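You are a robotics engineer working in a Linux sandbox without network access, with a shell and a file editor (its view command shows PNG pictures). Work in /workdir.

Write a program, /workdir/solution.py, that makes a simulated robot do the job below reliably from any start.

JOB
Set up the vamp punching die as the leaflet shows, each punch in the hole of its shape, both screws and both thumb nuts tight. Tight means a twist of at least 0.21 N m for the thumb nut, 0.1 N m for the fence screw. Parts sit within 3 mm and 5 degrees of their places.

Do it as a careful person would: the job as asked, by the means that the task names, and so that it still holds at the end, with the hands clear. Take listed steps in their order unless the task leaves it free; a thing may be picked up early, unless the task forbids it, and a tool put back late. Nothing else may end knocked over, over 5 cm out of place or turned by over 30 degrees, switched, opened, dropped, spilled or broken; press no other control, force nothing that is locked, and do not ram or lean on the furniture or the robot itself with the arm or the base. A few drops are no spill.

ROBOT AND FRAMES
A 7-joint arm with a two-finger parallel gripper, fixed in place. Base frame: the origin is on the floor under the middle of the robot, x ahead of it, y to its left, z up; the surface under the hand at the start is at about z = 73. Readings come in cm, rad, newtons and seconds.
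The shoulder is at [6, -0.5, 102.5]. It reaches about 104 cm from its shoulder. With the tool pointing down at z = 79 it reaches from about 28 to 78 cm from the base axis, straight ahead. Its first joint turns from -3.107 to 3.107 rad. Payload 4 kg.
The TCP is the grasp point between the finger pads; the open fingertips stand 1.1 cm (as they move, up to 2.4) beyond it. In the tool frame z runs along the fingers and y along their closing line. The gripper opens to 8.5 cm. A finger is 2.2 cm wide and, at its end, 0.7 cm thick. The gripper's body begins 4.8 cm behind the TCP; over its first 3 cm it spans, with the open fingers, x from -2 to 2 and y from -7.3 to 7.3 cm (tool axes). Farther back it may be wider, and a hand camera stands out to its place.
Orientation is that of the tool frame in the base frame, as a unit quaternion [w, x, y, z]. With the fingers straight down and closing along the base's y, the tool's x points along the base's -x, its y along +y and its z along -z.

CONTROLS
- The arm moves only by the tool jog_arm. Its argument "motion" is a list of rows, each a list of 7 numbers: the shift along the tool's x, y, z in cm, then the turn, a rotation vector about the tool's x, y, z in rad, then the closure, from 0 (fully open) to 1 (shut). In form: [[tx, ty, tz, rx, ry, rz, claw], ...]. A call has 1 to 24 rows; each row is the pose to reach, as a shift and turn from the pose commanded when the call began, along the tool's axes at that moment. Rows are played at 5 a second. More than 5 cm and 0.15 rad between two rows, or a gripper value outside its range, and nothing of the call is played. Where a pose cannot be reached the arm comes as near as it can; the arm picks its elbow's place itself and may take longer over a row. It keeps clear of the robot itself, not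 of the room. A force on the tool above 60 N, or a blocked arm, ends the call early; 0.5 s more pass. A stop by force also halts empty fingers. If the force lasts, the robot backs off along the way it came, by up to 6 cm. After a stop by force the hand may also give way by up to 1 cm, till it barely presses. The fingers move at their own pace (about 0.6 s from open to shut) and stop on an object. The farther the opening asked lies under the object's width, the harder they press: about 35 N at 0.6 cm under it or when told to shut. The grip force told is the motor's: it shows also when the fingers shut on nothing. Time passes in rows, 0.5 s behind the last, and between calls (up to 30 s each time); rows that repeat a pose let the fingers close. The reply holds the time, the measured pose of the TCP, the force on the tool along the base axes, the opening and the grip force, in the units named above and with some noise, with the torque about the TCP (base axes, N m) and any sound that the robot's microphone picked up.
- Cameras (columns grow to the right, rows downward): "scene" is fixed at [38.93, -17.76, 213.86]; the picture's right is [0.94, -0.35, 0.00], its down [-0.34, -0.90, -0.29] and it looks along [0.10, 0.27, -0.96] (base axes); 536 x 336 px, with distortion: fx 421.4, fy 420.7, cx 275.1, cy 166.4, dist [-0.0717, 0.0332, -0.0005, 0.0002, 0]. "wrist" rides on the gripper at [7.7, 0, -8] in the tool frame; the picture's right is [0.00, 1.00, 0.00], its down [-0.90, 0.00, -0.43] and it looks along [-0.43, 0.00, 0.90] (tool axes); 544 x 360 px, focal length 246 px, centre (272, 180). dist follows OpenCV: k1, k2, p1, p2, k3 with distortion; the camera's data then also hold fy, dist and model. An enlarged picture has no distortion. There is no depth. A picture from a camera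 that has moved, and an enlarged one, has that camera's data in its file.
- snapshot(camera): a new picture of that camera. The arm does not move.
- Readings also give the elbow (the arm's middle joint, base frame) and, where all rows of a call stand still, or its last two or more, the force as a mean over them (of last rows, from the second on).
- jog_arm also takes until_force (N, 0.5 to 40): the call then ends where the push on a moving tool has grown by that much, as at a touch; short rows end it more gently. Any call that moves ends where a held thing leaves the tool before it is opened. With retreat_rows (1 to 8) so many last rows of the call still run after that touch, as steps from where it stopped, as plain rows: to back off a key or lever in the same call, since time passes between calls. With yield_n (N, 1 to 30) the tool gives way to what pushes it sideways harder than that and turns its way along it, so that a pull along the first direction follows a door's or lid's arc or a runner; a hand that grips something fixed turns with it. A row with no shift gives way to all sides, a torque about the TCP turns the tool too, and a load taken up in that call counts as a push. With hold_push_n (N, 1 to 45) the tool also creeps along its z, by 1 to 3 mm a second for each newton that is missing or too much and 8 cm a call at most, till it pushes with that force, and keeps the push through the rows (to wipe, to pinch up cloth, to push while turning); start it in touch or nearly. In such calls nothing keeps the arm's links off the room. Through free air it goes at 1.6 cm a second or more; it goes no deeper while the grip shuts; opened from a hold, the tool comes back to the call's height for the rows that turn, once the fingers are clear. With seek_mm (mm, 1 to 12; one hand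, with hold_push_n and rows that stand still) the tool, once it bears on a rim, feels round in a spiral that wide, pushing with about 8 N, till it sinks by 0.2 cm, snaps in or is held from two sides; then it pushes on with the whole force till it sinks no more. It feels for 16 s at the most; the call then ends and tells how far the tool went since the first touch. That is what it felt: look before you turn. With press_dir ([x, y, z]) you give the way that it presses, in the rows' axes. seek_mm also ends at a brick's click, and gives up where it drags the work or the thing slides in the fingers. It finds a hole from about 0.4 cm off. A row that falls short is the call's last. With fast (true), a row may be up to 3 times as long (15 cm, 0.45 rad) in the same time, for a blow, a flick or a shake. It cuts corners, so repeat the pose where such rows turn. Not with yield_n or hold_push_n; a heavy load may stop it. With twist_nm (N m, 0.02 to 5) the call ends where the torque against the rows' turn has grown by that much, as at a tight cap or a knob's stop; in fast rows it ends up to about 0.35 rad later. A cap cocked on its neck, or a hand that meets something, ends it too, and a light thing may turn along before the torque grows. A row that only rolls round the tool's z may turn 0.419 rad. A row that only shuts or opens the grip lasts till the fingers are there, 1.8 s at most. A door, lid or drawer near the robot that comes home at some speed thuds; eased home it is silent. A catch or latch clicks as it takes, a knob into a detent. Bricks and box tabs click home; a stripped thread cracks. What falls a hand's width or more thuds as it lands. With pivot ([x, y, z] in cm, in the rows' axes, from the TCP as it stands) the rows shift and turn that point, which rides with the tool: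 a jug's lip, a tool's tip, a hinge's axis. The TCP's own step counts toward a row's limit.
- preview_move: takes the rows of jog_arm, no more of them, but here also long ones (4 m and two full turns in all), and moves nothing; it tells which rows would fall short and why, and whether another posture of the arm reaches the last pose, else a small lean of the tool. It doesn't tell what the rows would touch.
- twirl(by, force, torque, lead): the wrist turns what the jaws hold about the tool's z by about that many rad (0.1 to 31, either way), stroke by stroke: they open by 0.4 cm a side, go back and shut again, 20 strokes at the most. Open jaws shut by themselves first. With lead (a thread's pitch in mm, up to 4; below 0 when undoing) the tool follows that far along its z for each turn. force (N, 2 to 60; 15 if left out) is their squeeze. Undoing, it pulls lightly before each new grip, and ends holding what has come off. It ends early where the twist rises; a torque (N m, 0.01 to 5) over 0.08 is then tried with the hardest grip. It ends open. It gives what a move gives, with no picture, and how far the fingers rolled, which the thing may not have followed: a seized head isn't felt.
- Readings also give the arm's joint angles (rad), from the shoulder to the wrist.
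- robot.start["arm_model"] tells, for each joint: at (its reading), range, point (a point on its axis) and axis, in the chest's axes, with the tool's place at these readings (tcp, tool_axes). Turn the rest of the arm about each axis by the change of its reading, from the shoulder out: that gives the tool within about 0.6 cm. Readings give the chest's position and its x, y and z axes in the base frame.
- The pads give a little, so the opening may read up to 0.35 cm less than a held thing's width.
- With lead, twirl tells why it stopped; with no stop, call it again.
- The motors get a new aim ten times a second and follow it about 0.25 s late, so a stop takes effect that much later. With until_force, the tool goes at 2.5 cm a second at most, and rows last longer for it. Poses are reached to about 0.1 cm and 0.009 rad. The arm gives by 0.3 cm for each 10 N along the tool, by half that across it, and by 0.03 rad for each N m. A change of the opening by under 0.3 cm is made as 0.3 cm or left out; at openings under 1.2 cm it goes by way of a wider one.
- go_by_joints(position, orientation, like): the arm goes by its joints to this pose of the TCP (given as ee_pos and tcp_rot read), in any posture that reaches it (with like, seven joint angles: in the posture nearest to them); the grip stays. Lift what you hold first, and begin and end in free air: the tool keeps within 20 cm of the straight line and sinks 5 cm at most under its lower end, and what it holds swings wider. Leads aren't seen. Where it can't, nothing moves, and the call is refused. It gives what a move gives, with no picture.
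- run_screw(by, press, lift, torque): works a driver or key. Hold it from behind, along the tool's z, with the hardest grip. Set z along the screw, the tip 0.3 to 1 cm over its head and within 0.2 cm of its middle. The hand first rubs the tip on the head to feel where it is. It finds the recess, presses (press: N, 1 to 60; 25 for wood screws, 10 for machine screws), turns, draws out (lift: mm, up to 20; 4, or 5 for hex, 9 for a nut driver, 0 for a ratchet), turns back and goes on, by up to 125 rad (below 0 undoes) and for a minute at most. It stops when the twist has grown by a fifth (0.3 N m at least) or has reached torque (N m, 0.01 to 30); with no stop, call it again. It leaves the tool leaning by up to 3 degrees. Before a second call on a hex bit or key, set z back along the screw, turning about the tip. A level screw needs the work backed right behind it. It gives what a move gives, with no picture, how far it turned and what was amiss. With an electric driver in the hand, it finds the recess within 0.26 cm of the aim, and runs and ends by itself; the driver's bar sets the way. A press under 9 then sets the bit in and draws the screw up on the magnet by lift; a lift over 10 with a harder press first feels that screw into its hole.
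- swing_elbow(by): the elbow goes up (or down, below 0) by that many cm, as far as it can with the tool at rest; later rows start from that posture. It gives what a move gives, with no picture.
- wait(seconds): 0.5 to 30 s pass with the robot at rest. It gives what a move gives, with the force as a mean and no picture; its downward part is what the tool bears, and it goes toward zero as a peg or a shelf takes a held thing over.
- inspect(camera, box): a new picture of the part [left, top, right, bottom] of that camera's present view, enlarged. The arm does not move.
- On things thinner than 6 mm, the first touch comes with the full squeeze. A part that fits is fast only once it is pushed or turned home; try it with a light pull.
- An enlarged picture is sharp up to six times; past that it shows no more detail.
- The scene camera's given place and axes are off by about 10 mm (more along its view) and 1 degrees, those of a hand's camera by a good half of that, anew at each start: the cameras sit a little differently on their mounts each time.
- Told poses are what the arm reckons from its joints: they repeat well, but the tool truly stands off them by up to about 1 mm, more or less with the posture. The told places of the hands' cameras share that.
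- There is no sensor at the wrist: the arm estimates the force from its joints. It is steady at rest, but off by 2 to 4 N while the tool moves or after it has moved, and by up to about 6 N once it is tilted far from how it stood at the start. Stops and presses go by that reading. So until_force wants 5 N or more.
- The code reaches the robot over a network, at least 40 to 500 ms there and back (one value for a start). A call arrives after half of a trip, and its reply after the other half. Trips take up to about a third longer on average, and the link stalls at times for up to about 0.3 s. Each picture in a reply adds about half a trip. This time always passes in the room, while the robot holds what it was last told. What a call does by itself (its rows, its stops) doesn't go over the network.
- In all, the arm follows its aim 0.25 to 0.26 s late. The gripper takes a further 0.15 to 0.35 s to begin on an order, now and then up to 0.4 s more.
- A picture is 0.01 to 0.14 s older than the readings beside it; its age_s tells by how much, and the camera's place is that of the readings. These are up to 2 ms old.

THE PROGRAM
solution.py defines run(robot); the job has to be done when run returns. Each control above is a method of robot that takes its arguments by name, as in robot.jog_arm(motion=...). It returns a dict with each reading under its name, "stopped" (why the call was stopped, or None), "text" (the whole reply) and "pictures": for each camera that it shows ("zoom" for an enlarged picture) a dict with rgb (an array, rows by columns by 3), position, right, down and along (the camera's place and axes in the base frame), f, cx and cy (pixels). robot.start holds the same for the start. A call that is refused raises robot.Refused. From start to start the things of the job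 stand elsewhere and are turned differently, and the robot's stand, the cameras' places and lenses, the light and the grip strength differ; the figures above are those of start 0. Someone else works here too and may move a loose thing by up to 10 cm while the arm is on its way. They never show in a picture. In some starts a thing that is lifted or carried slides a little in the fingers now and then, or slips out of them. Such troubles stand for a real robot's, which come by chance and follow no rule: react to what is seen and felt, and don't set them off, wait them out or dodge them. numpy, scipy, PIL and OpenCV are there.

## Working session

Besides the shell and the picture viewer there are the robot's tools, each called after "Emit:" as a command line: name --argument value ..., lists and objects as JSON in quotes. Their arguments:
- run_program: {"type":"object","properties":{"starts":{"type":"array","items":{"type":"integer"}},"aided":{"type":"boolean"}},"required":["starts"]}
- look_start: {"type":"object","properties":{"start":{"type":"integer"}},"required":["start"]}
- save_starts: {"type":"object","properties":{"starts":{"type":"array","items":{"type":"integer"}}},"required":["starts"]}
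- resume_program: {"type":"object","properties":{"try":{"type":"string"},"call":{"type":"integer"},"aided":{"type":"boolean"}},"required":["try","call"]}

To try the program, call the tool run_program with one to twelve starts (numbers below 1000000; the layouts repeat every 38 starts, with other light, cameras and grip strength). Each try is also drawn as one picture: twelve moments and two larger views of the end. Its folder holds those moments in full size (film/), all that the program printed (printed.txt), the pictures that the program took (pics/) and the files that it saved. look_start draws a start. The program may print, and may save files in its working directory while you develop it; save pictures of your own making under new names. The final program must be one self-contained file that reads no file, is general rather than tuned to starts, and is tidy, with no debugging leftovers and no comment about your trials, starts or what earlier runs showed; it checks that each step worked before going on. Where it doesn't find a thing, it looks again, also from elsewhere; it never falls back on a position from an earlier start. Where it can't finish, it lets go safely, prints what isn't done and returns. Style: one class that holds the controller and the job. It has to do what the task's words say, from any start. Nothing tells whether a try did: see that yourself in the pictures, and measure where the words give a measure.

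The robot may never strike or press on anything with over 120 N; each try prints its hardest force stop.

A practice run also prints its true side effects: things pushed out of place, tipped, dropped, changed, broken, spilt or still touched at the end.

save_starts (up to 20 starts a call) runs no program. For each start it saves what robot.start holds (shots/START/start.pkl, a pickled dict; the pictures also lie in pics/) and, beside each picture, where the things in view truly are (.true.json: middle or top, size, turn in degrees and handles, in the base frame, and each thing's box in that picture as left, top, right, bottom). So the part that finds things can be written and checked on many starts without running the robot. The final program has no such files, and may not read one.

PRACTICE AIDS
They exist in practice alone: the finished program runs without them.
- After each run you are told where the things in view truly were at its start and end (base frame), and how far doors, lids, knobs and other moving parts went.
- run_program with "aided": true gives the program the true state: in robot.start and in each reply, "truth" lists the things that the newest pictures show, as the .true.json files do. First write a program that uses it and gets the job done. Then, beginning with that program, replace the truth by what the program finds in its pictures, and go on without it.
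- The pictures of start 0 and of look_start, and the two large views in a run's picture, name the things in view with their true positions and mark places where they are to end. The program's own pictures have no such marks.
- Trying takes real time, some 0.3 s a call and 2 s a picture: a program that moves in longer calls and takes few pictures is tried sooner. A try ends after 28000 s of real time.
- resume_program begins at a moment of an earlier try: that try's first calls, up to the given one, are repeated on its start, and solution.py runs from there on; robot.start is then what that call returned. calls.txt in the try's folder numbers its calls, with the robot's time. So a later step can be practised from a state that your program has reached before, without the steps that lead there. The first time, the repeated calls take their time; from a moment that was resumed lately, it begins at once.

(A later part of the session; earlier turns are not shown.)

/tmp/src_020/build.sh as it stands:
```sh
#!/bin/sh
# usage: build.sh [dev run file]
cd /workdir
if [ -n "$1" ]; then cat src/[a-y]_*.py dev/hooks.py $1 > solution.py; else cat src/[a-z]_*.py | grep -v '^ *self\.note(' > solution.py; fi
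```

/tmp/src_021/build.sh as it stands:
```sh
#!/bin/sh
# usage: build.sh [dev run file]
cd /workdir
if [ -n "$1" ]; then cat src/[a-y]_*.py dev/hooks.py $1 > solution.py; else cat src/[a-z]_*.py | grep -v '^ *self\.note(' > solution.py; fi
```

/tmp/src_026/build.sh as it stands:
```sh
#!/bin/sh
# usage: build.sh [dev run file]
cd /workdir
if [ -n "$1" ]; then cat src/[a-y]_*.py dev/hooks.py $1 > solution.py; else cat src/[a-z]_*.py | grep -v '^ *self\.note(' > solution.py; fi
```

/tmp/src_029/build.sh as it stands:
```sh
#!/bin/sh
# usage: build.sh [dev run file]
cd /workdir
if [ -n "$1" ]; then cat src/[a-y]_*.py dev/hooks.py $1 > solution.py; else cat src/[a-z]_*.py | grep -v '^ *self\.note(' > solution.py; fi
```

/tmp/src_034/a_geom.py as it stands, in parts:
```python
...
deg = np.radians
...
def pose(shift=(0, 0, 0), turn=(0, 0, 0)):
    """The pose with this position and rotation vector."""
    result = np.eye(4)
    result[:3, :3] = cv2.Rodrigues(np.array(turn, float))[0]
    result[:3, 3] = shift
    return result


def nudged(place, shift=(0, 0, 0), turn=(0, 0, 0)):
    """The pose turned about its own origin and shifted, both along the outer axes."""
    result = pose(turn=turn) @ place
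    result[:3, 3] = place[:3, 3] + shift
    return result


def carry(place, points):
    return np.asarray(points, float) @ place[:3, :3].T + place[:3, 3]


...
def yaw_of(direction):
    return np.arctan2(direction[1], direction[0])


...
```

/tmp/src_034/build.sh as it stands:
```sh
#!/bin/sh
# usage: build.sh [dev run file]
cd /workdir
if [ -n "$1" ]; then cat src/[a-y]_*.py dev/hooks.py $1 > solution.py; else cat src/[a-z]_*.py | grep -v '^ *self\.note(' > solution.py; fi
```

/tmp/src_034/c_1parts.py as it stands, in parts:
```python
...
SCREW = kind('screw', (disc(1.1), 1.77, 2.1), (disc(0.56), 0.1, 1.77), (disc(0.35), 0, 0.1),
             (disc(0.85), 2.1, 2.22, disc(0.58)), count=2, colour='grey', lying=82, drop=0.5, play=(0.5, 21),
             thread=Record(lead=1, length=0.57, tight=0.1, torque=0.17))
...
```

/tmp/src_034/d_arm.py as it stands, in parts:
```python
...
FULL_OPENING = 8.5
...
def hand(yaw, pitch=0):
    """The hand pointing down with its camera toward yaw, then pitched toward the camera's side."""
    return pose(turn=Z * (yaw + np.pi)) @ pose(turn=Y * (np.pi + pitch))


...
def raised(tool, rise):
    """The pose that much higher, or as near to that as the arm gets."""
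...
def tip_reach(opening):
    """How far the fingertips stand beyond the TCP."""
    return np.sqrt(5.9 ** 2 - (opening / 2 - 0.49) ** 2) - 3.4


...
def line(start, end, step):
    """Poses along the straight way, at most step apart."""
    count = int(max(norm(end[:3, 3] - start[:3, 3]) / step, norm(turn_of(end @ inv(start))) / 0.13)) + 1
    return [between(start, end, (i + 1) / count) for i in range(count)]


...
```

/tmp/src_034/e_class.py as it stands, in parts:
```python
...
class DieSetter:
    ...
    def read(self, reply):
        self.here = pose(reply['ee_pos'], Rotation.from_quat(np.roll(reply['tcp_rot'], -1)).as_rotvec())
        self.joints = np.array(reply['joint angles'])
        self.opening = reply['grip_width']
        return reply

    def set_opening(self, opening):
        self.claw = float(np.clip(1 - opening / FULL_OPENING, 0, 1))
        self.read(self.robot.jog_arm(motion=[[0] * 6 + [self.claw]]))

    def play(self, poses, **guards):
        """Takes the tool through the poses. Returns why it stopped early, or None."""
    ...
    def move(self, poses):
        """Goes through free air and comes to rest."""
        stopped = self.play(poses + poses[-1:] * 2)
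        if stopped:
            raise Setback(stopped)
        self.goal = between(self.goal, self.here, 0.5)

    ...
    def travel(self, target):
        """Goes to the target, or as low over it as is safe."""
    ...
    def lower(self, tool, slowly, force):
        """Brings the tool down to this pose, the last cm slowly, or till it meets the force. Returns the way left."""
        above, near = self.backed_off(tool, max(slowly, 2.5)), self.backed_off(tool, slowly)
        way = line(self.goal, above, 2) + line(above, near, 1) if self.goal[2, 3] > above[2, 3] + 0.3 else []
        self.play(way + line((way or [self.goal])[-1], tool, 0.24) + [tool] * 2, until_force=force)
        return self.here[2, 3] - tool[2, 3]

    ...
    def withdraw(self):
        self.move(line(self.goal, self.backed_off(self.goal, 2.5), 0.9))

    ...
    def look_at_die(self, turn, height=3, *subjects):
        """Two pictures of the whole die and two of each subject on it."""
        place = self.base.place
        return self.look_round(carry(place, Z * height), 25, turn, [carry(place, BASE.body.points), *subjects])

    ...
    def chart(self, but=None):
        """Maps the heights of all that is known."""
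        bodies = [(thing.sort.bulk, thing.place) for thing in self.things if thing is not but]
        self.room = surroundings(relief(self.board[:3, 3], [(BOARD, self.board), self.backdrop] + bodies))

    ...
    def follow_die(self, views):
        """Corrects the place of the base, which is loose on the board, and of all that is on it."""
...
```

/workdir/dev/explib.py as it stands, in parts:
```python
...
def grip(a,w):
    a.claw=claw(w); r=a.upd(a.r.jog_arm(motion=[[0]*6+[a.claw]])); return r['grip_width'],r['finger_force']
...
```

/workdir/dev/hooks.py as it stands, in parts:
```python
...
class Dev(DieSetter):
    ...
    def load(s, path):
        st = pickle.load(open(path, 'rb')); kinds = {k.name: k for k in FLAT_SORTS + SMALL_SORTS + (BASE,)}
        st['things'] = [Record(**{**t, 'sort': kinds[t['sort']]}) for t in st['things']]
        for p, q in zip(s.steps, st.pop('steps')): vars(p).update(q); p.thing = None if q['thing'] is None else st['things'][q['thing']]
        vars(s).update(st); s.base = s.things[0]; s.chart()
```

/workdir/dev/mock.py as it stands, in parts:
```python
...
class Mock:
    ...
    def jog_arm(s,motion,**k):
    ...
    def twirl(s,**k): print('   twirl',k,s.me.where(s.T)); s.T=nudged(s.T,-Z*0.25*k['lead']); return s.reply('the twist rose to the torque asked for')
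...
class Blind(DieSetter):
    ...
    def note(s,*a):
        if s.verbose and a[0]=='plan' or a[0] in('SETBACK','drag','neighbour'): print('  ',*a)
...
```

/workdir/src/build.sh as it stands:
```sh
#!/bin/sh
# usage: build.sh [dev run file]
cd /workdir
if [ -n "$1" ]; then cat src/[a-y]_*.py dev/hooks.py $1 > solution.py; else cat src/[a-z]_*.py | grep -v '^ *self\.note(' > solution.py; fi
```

Emit:
resume_program --try "034_start36" --call 727

```text
start 36: the program ran to its end; ended at 2080 s after 57 calls; force stops 0; side effects: none; picture: runs/041_start36/film.png
truly, at the start (base frame, cm): nylon pad middle [58.5, 2.5, 74.4], turned -90.0 degrees; brass fence middle [33.5, -12.6, 74.4], turned 2.0 degrees; guide plate middle [49.5, 5.5, 74.4], turned -90.0 degrees; strike plate middle [40.5, 5.5, 75.1], turned -90.0 degrees; round punch middle [30.0, -27.3, 75.7], turned 26.0 degrees; round punch middle [34.9, -21.7, 75.7], turned 89.0 degrees; diamond punch middle [46.5, -57.9, 75.7], turned 141.0 degrees; diamond punch middle [40.3, -43.9, 75.7], turned -136.0 degrees; slot punch middle [61.5, -19.7, 74.5], turned -59.0 degrees; slot punch middle [34.7, -55.8, 74.5], turned -133.0 degrees; large punch middle [27.7, -40.9, 75.7], turned 174.0 degrees; rubber spring middle [62.1, -11.9, 75.1], turned -168.0 degrees; bronze bush middle [46.1, -44.2, 74.6], turned 158.0 degrees; rubber spring middle [40.5, -18.7, 75.1], turned -164.0 degrees; bronze bush middle [42.6, -63.2, 74.6], turned 123.0 degrees; thumb nut middle [39.3, -25.7, 74.7], turned -83.0 degrees
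truly, at the end (base frame, cm): nylon pad middle [51.4, -19.6, 76.0], turned 90.0 degrees; brass fence middle [46.3, -19.5, 76.0], turned -89.0 degrees; guide plate middle [51.5, -19.6, 78.4], turned -90.0 degrees; strike plate middle [51.5, -19.5, 81.5], turned 90.0 degrees; round punch middle [52.8, -24.1, 78.4], turned 19.0 degrees; round punch middle [52.8, -14.9, 78.4], turned 179.0 degrees; diamond punch middle [52.8, -21.1, 78.4], turned 135.0 degrees; diamond punch middle [52.8, -18.1, 78.4], turned -135.0 degrees; thumb nut middle [51.5, -11.1, 81.9], turned -76.0 degrees; fence screw middle [46.3, -15.0, 75.8], turned -61.0 degrees; thumb nut middle [51.5, -27.9, 81.9], turned 1.0 degrees; fence screw middle [46.3, -24.0, 75.8], turned -14.0 degrees; die base middle [50.0, -19.5, 78.2], turned -90.0 degrees; die job board middle [46.0, -19.5, 74.0], turned -90.0 degrees; die leaflet middle [79.1, -17.8, 86.3], turned -92.0 degrees; cross screwdriver middle [32.0, 4.5, 75.4], turned -90.0 degrees
```

```bash
cd /workdir && cat runs/041_start36/log.txt | sed -E 's/^\[[^]]*\] //' | cut -c1-300
```

```text
   v0   v1[4 t2008 r5 c1] die 0.31 [0.00 -0.04 0.00 t0 h-0.1]
fence at -0.23009297542787122
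screw 33.7 0.11/7/0.00 0.10/9/0.00 0.10/13/0.00 0.10/16/0.00 0.09/19/0.00 0.09/21/0.00 0.09/25/0.00 0.09/28/0.00 0.09/31/0.00 0.09/34/0.00 0.09/38/0.00
   v2   v3[26 t2037 r66 c2] die 0.32 [0.03 -0.03 0.00 t0 h-0.0]
fence at -0.18003580451256196
screw 44.0 -0.06/5/1.05 -0.06/11/1.05 -0.08/16/1.05 -0.15/22/1.05 -0.17/27/1.05
   v4   v5[42 t2061 r103 c2] die 0.32 [0.01 -0.03 0.00 t0 h-0.0]
thumb nut 44.2 0.02/5/2.92 0.02/9/2.92 0.02/12/2.92 0.02/16/2.92 0.02/19/2.92 0.02/22/2.92 0.01/26/2.92 -0.06/27/2.92
```

```bash
cd /workdir
for r in runs/034_* runs/029_* runs/026_*; do grep -o "grip_width: 1.0[0-9] | finger_force: [0-9.]*" $r/calls.log | head -1 | awk '{printf "%s ", $NF}'; done; echo
cat > dev/run_y.py <<'E'
import traceback
def run(robot):
    s = Dev(robot); s.load('/workdir/runs/034_start36/state_t727.pkl'); s.goal = s.here
    def mz(n): return np.array([s.read(s.robot.wait(seconds=0.5))['moment'][2] for _ in range(n)])
    def truth(name, at):
        r = s.robot.snapshot(camera='wrist'); T = r['truth']
        return [t['yaw'] for t in T if name in t['name'] and norm(np.array(t['centre'])[:2] - at[:2]) < 3]
    try:
        for step in (s.steps[-1], s.steps[1]):
            thing, th = step.thing, step.sort.thread; width = np.ptp(thing.sort.outline[:, 0])
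            s.follow_die(s.look_at_die(0)[0]); home = s.base.place @ step.seat @ pose(-Z * th.length)
            s.chart(but=thing)
            tool = pose(carry(home, Z * (thing.sort.grip[0] + 0.04 + tip_reach(width)))) @ hand(yaw_of(s.base.place[:, 1]) + deg(20))
            s.claw = 1 - (width + 0.8) / FULL_OPENING
            s.travel(raised(tool, 3)); s.lower(tool, 3, 7); out = []
            for k in range(16):
                s.set_opening(0); per = 0.008 if step.sort is SCREW else 0.012
                s.play([s.goal @ pose(turn=Z * per * (i + 1)) for i in range(6)])
                a = mz(5); s.set_opening(width + 0.8); b = mz(2)
                out.append('%.2f(%.2f,%.2f)%s' % (a.mean() - b.mean(), a.std(), b.mean(), truth(step.sort.name, home[:3, 3])))
            s.note(step.sort.name, *out); s.move(line(s.goal, tool, 1))
            if step.sort is SCREW:
                out = []
                for k in range(6):
                    rows = [[0, 0, 0, 0, 0, 0.06 * (i + 1), 1] for i in range(10)]
                    s.read(s.robot.jog_arm(motion=rows)); s.goal = s.goal @ pose(turn=Z * 0.6); s.set_opening(width + 1.2 + 0.1 * k); s.move(line(s.goal, tool, 1)); out.append(truth(step.sort.name, home[:3, 3]))
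                s.note('impacts', *out)
                for k in range(2):
                    r = s.read(s.robot.twirl(by=-13, force=60, lead=-1, torque=1)); s.goal = s.here; s.note(r['stopped'], r['fingers rolled'], (s.here - tool)[2, 3])
                s.set_opening(width + 0.8); s.move([nudged(s.goal, Z * (0.33 - (s.goal - tool)[2, 3]))])
                s.set_opening(0); out = []
                for k in range(19):
                    r = s.read(s.robot.jog_arm(motion=[[0, 0, 0.1, 0, 0, 0, 1]])); s.goal = s.goal @ pose(Z * 0.1)
                    out.append('%.2f/%.0f' % ((s.here - tool)[2, 3], r['force'][2]))
                    if r['stopped'] or r['force'][2] > 45: break
                s.note(step.sort.name, r['finger_force'], s.opening, *out)
                s.play([s.here] * 2); s.set_opening(width + 0.8)
            s.withdraw()
    except Exception: s.note(traceback.format_exc())
E
src/build.sh dev/run_y.py
```

```text
35.8 40.4 40.8 43.1 38.8 32.1 31.7 39.5 43.8 34.1 40.1 30.2 35.4 34.5 40.7 40.2 41.5 38.4 41.6 38.9 41.4 30.6 41.0 40.9 37.9 37.4 35.8 42.6 37.3 38.6 39.2 40.6 31.1 32.8 37.6 41.9 
```

Emit:
resume_program --try "034_start36" --call 727 --aided true

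```text
start 36: the program ran to its end; ended at 2506 s after 419 calls; force stops 0; side effects: none; picture: runs/042_start36/film.png
truly, at the start (base frame, cm): nylon pad middle [58.5, 2.5, 74.4], turned -90.0 degrees; brass fence middle [33.5, -12.6, 74.4], turned 2.0 degrees; guide plate middle [49.5, 5.5, 74.4], turned -90.0 degrees; strike plate middle [40.5, 5.5, 75.1], turned -90.0 degrees; round punch middle [30.0, -27.3, 75.7], turned 26.0 degrees; round punch middle [34.9, -21.7, 75.7], turned 89.0 degrees; diamond punch middle [46.5, -57.9, 75.7], turned 141.0 degrees; diamond punch middle [40.3, -43.9, 75.7], turned -136.0 degrees; slot punch middle [61.5, -19.7, 74.5], turned -59.0 degrees; slot punch middle [34.7, -55.8, 74.5], turned -133.0 degrees; large punch middle [27.7, -40.9, 75.7], turned 174.0 degrees; rubber spring middle [62.1, -11.9, 75.1], turned -168.0 degrees; bronze bush middle [46.1, -44.2, 74.6], turned 158.0 degrees; rubber spring middle [40.5, -18.7, 75.1], turned -164.0 degrees; bronze bush middle [42.6, -63.2, 74.6], turned 123.0 degrees; thumb nut middle [39.3, -25.7, 74.7], turned -83.0 degrees
truly, at the end (base frame, cm): nylon pad middle [51.4, -19.6, 76.0], turned 90.0 degrees; brass fence middle [46.3, -19.5, 76.0], turned -89.0 degrees; guide plate middle [51.5, -19.6, 78.4], turned -90.0 degrees; strike plate middle [51.5, -19.5, 81.5], turned 90.0 degrees; thumb nut middle [51.5, -11.1, 81.9], turned -76.0 degrees; fence screw middle [46.3, -15.0, 75.8], turned -65.0 degrees; thumb nut middle [51.5, -27.9, 81.9], turned -18.0 degrees; fence screw middle [46.3, -24.0, 75.8], turned -14.0 degrees; die base middle [50.0, -19.5, 78.2], turned -90.0 degrees; die job board middle [46.0, -19.5, 74.0],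 turned -90.0 degrees; cross screwdriver middle [32.0, 4.5, 75.4], turned -90.0 degrees; die leaflet middle [79.1, -17.8, 86.3], turned -92.0 degrees
```

```bash
cd /workdir && cat runs/042_start36/log.txt | sed -E 's/^\[[^]]*\] //' | cut -c1-600
```

```text
   v0   v1[4 t2008 r4 c1] die 0.32 [0.00 -0.05 0.00 t0 h-0.1]
thumb nut 0.02(0.20,0.08)[1.0] 0.14(0.15,-0.04)[-2.0] 0.17(0.20,0.05)[-5.0] 0.20(0.20,0.15)[-9.0] 0.32(0.19,0.14)[-12.0] 0.24(0.17,0.06)[-14.0] 0.26(0.15,0.14)[-15.0] 0.29(0.14,-0.12)[-15.0] -0.03(0.16,-0.07)[-16.0] -0.06(0.17,-0.14)[-15.0] -0.16(0.15,-0.15)[-15.0] 0.10(0.17,0.10)[-15.0] 0.25(0.12,-0.07)[-16.0] 0.21(0.14,-0.14)[-17.0] 0.15(0.14,0.05)[-18.0] 0.14(0.15,-0.02)[-18.0]
   v2   v3[188 t2220 r548 c2] die 0.32 [-0.00 -0.03 0.00 t0 h-0.2]
screw -0.02(0.02,0.08)[-61.0] -0.02(0.03,0.08)[-61.0] -0.03(0.01,0.06)[-61.0] -0.02(0.01,0.05)[-61.0] 0.03(0.02,0.06)[-60.0] 0.02(0.03,0.14)[-61.0] 0.04(0.02,0.08)[-61.0] 0.04(0.02,0.00)[-61.0] 0.09(0.02,-0.03)[-62.0] 0.10(0.01,-0.01)[-63.0] 0.07(0.01,0.08)[-63.0] 0.10(0.02,0.10)[-63.0] 0.07(0.05,-0.03)[-63.0] -0.03(0.02,0.02)[-63.0] -0.03(0.03,0.05)[-63.0] -0.00(0.04,0.03)[-63.0]
impacts [-64.0] [-64.0] [-64.0] [-64.0] [-64.0] [-65.0]
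the grip shut on nothing -0.698 0.30990573328693927
the jaws are shut, and hold nothing 0.0 0.30990573328693927
screw 33.5 0.0 0.30/3 0.30/6 0.29/8 0.29/10 0.29/12 0.29/12 0.28/14 0.28/16 0.28/18 0.28/20 0.27/22 0.27/24 0.27/27 0.27/28 0.27/30 0.27/32 0.27/34 0.27/36 0.27/38
```

```bash
cd /workdir
python3 - <<'E'
import re
L=open('/workdir/runs/040_start36/calls.log').read().split('\n')
def m(l): return float(re.search(r'moment: \[[^,]*,[^,]*, ([-0-9.]+)',l).group(1))
def t(l): return float(re.search(r'time_s: ([0-9.]+)',l).group(1))
o=[]
for i,l in enumerate(L):
    if 'twist_nm' in l:
        q=re.search(r"twist_nm': ([0-9.]+)",l).group(1); row=re.search(r'stopped in row (\d+)',l)
        o.append('%s w%s r%s dt%.1f: %.2f %.2f %.2f'%(q,re.search(r'grip_width: ([0-9.]+)',l).group(1),row.group(1) if row else '-',t(l)-t(L[i-1]),m(L[i-1]),m(l),m(L[i+1]) if 'moment' in L[i+1] else 9))
print(*o,sep='\n')
E
```

```text
Traceback (most recent call last):
  File "<stdin>", line 9, in <module>
  File "<stdin>", line 4, in t
AttributeError: 'NoneType' object has no attribute 'group'
```

```bash
cd /workdir && python3 - <<'E'
import re
L=[l for l in open('/workdir/runs/040_start36/calls.log').read().split('\n') if 'moment' in l]
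def m(l): return float(re.search(r'moment: \[[^,]*,[^,]*, ([-0-9.]+)',l).group(1))
def t(l): return float(re.search(r'time_s: ([0-9.]+)',l).group(1))
o=[]
for i,l in enumerate(L):
    if 'twist_nm' in l:
        q=re.search(r"twist_nm': ([0-9.]+)",l).group(1); row=re.search(r'stopped in row (\d+)',l)
        o.append('%s w%.0f r%s dt%.1f: %.2f %.2f %.2f'%(q,float(re.search(r'grip_width: ([0-9.]+)',l).group(1)),row.group(1) if row else '-',t(l)-t(L[i-1]),m(L[i-1]),m(l),m(L[i+1])))
print(*o,sep=' | ')
E
```

```text
0.02 w2 r3 dt1.2: 0.07 0.07 0.12 | 0.04 w2 r3 dt1.0: 0.12 0.03 0.13 | 0.07 w2 r- dt5.8: 0.13 0.00 -0.03 | 0.1 w2 r8 dt2.1: -0.03 -0.01 0.13 | 0.14 w2 r- dt5.8: 0.13 0.04 -0.03 | 0.06 w1 r3 dt1.1: -0.03 -0.08 0.07 | 0.09 w1 r11 dt3.1: 0.03 -0.04 -0.02 | 0.12 w1 r3 dt1.1: 0.13 0.07 0.18 | 0.14 w1 r3 dt1.1: 0.04 -0.01 0.09 | 0.16 w1 r- dt5.9: 0.24 0.06 -0.02 | 0.18 w1 r7 dt2.3: -0.18 0.04 0.10 | 0.2 w1 r4 dt1.4: -0.07 -0.05 0.10 | 0.23 w1 r18 dt6.0: 0.01 0.14 0.12 | 0.27 w1 r12 dt3.3: -0.10 0.07 0.11 | 0.05 w1 r2 dt1.0: 0.01 0.11 0.07 | 0.07 w1 r2 dt1.0: 0.09 0.12 0.08 | 0.09 w1 r2 dt0.9: -0.07 -0.01 -0.05 | 0.11 w1 r2 dt1.0: -0.04 -0.10 -0.11 | 0.13 w1 r- dt7.0: -0.11 -0.04 0.10 | 0.15 w1 r3 dt1.1: -0.07 0.03 0.01 | 0.18 w1 r- dt8.7: 0.02 -0.06 0.03 | 2 w3 r- dt5.5: 0.34 0.13 -0.01 | 2 w3 r- dt6.2: -0.07 0.45 0.10 | 0.2 w3 r2 dt1.0: -0.18 -0.50 -0.05 | 0.3 w3 r10 dt3.0: 0.17 -0.39 -0.08 | 0.4 w3 r11 dt4.3: 0.28 0.19 0.15 | 0.5 w3 r11 dt4.7: 0.15 -0.06 0.08 | 0.6 w3 r12 dt4.0: 0.03 0.20 0.18 | 0.7 w3 r- dt7.8: 0.05 0.51 0.05 | 0.8 w3 r- dt7.8: -0.14 0.31 -0.10 | 0.15 w3 r2 dt0.9: 0.16 0.22 -0.09 | 0.21 w3 r2 dt1.0: -0.28 -0.04 -0.12 | 0.27 w3 r2 dt1.0: -0.11 0.25 -0.11 | 0.33 w3 r3 dt1.0: -0.04 0.32 0.07 | 0.4 w3 r18 dt5.4: 0.16 0.14 0.02 | 0.5 w3 r18 dt6.1: -0.19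 -0.13 -0.01 | 0.6 w3 r- dt6.2: -0.23 -0.28 0.13
```

```bash
cd /workdir && cat > dev/run_y.py <<'E'
import traceback
def run(robot):
    s = Dev(robot); s.load('/workdir/runs/034_start36/state_t727.pkl'); s.goal = s.here
    def mz(n): return np.array([s.read(s.robot.wait(seconds=0.5))['moment'][2] for _ in range(n)])
    def truth():
        r = s.robot.snapshot(camera='wrist'); T = r['truth']
        return [-t['yaw'] for t in T if 'fence screw' in t['name'] and norm(np.array(t['centre'])[:2] - home[:2, 3]) < 3][0]
    try:
        step = s.steps[1]
        thing, th = step.thing, step.sort.thread; width = np.ptp(thing.sort.outline[:, 0])
        s.follow_die(s.look_at_die(0)[0]); home = s.base.place @ step.seat @ pose(-Z * th.length)
        s.chart(but=thing)
        tool = pose(carry(home, Z * (thing.sort.grip[0] + 0.04 + tip_reach(width)))) @ hand(yaw_of(s.base.place[:, 1]) + deg(20))
        at = lambda h: tool @ pose(turn=Z * deg(h))
        s.claw = 1 - (width + 0.8) / FULL_OPENING
        s.travel(raised(tool, 3)); s.lower(tool, 3, 7)
        def undo():
            for k in range(6):
                if truth() < 32: break
                s.move(line(s.goal, at(35), 1)); s.set_opening(0); s.play([at(35 - 2 * i) for i in range(1, 13)]); s.set_opening(width + 0.8)
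            s.note('undone', truth())
        undo(); out = []; a = truth()
        for k in range(22):
            s.move(line(s.goal, at((a - 32) % 30 + (30 if (a - 32) % 30 < 5 else 0)), 1))
            s.set_opening(0); m = mz(4); s.set_opening(width + 0.5); b = mz(1); a = truth(); out.append('%.0f:%.2f' % (a, m.mean() - b.mean()))
        s.note('static', *out)
        undo()
        for force in (2, 4, 7, 11, 15, 22, 30, 44, 60):
            out = []
            for k in range(3):
                s.move(line(s.goal, at(7 * k - 5), 1))
                r = s.read(s.robot.twirl(by=0.65, force=force, torque=0.08)); s.goal = s.here
                out.append('%.0f (%.2f %s)' % (truth(), r['fingers rolled'], (r['stopped'] or '')[-22:]))
            s.note('force', force, *out)
        s.withdraw()
    except Exception: s.note(traceback.format_exc())
E
src/build.sh dev/run_y.py
```

```text
(no output)
```

Emit:
resume_program --try "034_start36" --call 727 --aided true

```text
start 36: the program ran to its end; ended at 2641 s after 326 calls; force stops 0; side effects: none; picture: runs/043_start36/film.png
truly, at the start (base frame, cm): nylon pad middle [58.5, 2.5, 74.4], turned -90.0 degrees; brass fence middle [33.5, -12.6, 74.4], turned 2.0 degrees; guide plate middle [49.5, 5.5, 74.4], turned -90.0 degrees; strike plate middle [40.5, 5.5, 75.1], turned -90.0 degrees; round punch middle [30.0, -27.3, 75.7], turned 26.0 degrees; round punch middle [34.9, -21.7, 75.7], turned 89.0 degrees; diamond punch middle [46.5, -57.9, 75.7], turned 141.0 degrees; diamond punch middle [40.3, -43.9, 75.7], turned -136.0 degrees; slot punch middle [61.5, -19.7, 74.5], turned -59.0 degrees; slot punch middle [34.7, -55.8, 74.5], turned -133.0 degrees; large punch middle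 [27.7, -40.9, 75.7], turned 174.0 degrees; rubber spring middle [62.1, -11.9, 75.1], turned -168.0 degrees; bronze bush middle [46.1, -44.2, 74.6], turned 158.0 degrees; rubber spring middle [40.5, -18.7, 75.1], turned -164.0 degrees; bronze bush middle [42.6, -63.2, 74.6], turned 123.0 degrees; thumb nut middle [39.3, -25.7, 74.7], turned -83.0 degrees
truly, at the end (base frame, cm): nylon pad middle [51.4, -19.6, 76.0], turned 90.0 degrees; brass fence middle [46.3, -19.5, 76.0], turned -89.0 degrees; guide plate middle [51.5, -19.6, 78.4], turned -90.0 degrees; strike plate middle [51.5, -19.5, 81.5], turned 90.0 degrees; large punch middle [50.1, -19.5, 78.4], turned 174.0 degrees; thumb nut middle [51.5, -11.1, 81.9], turned -76.0 degrees; fence screw middle [46.3, -15.0, 75.8], turned -58.0 degrees; thumb nut middle [51.5, -27.9, 81.9], turned 1.0 degrees; fence screw middle [46.3, -24.0, 75.8], turned -14.0 degrees; die base middle [50.0, -19.5, 78.2], turned -90.0 degrees; die job board middle [46.0, -19.5, 74.0], turned -90.0 degrees; cross screwdriver middle [32.0, 4.5, 75.4], turned -90.0 degrees; die leaflet middle [79.1, -17.8, 86.3], turned -92.0 degrees
```

```bash
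cd /workdir && cat runs/043_start36/log.txt | sed -E 's/^\[[^]]*\] //' | cut -c1-400
```

```text
   v0   v1[4 t2008 r4 c1] die 0.31 [0.02 -0.04 0.00 t0 h-0.1]
undone 32.0
static 33:0.03 33:0.07 33:0.00 33:-0.00 33:-0.05 33:0.04 33:0.02 33:0.05 33:0.03 34:-0.03 34:0.07 34:0.01 34:0.01 34:0.04 34:0.00 34:0.01 34:0.01 34:0.01 34:0.02 34:0.04 35:0.04 35:-0.04
undone 12.0
force 2 43 (0.65 ) 55 (0.04 o the torque asked for) 57 (0.02 o the torque asked for)
force 4 51 (0.19 o the torque asked for) 54 (0.04 o the torque asked for) 57 (0.00 o the torque asked for)
force 7 53 (0.17 o the torque asked for) 55 (0.02 o the torque asked for) 57 (0.04 o the torque asked for)
force 11 59 (0.28 o the torque asked for) 59 (0.04 o the torque asked for) 59 (0.04 o the torque asked for)
force 15 59 (0.04 o the torque asked for) 59 (0.04 o the torque asked for) 61 (0.12 o the torque asked for)
force 22 61 (0.00 o the torque asked for) 61 (0.04 o the torque asked for) 61 (0.02 o the torque asked for)
force 30 61 (0.00 o the torque asked for) 61 (0.04 o the torque asked for) 61 (0.04 o the torque asked for)
force 44 61 (0.00 o the torque asked for) 56 (0.04 o the torque asked for) 58 (0.04 o the torque asked for)
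force 60 53 (0.17 o the torque asked for) 56 (0.04 o the torque asked for) 58 (0.02 o the torque asked for)
```

```bash
cd /workdir && wc -l src/*.py && cat src/build.sh
```

```text
  150 src/a_geom.py
  303 src/b_vision.py
   86 src/c_1parts.py
  218 src/c_search.py
  112 src/d_arm.py
  275 src/d_plan.py
  745 src/e_class.py
    4 src/z_run.py
 1893 total
#!/bin/sh
# usage: build.sh [dev run file]
cd /workdir
if [ -n "$1" ]; then cat src/[a-y]_*.py dev/hooks.py $1 > solution.py; else cat src/[a-z]_*.py | grep -v '^ *self\.note(' > solution.py; fi
```

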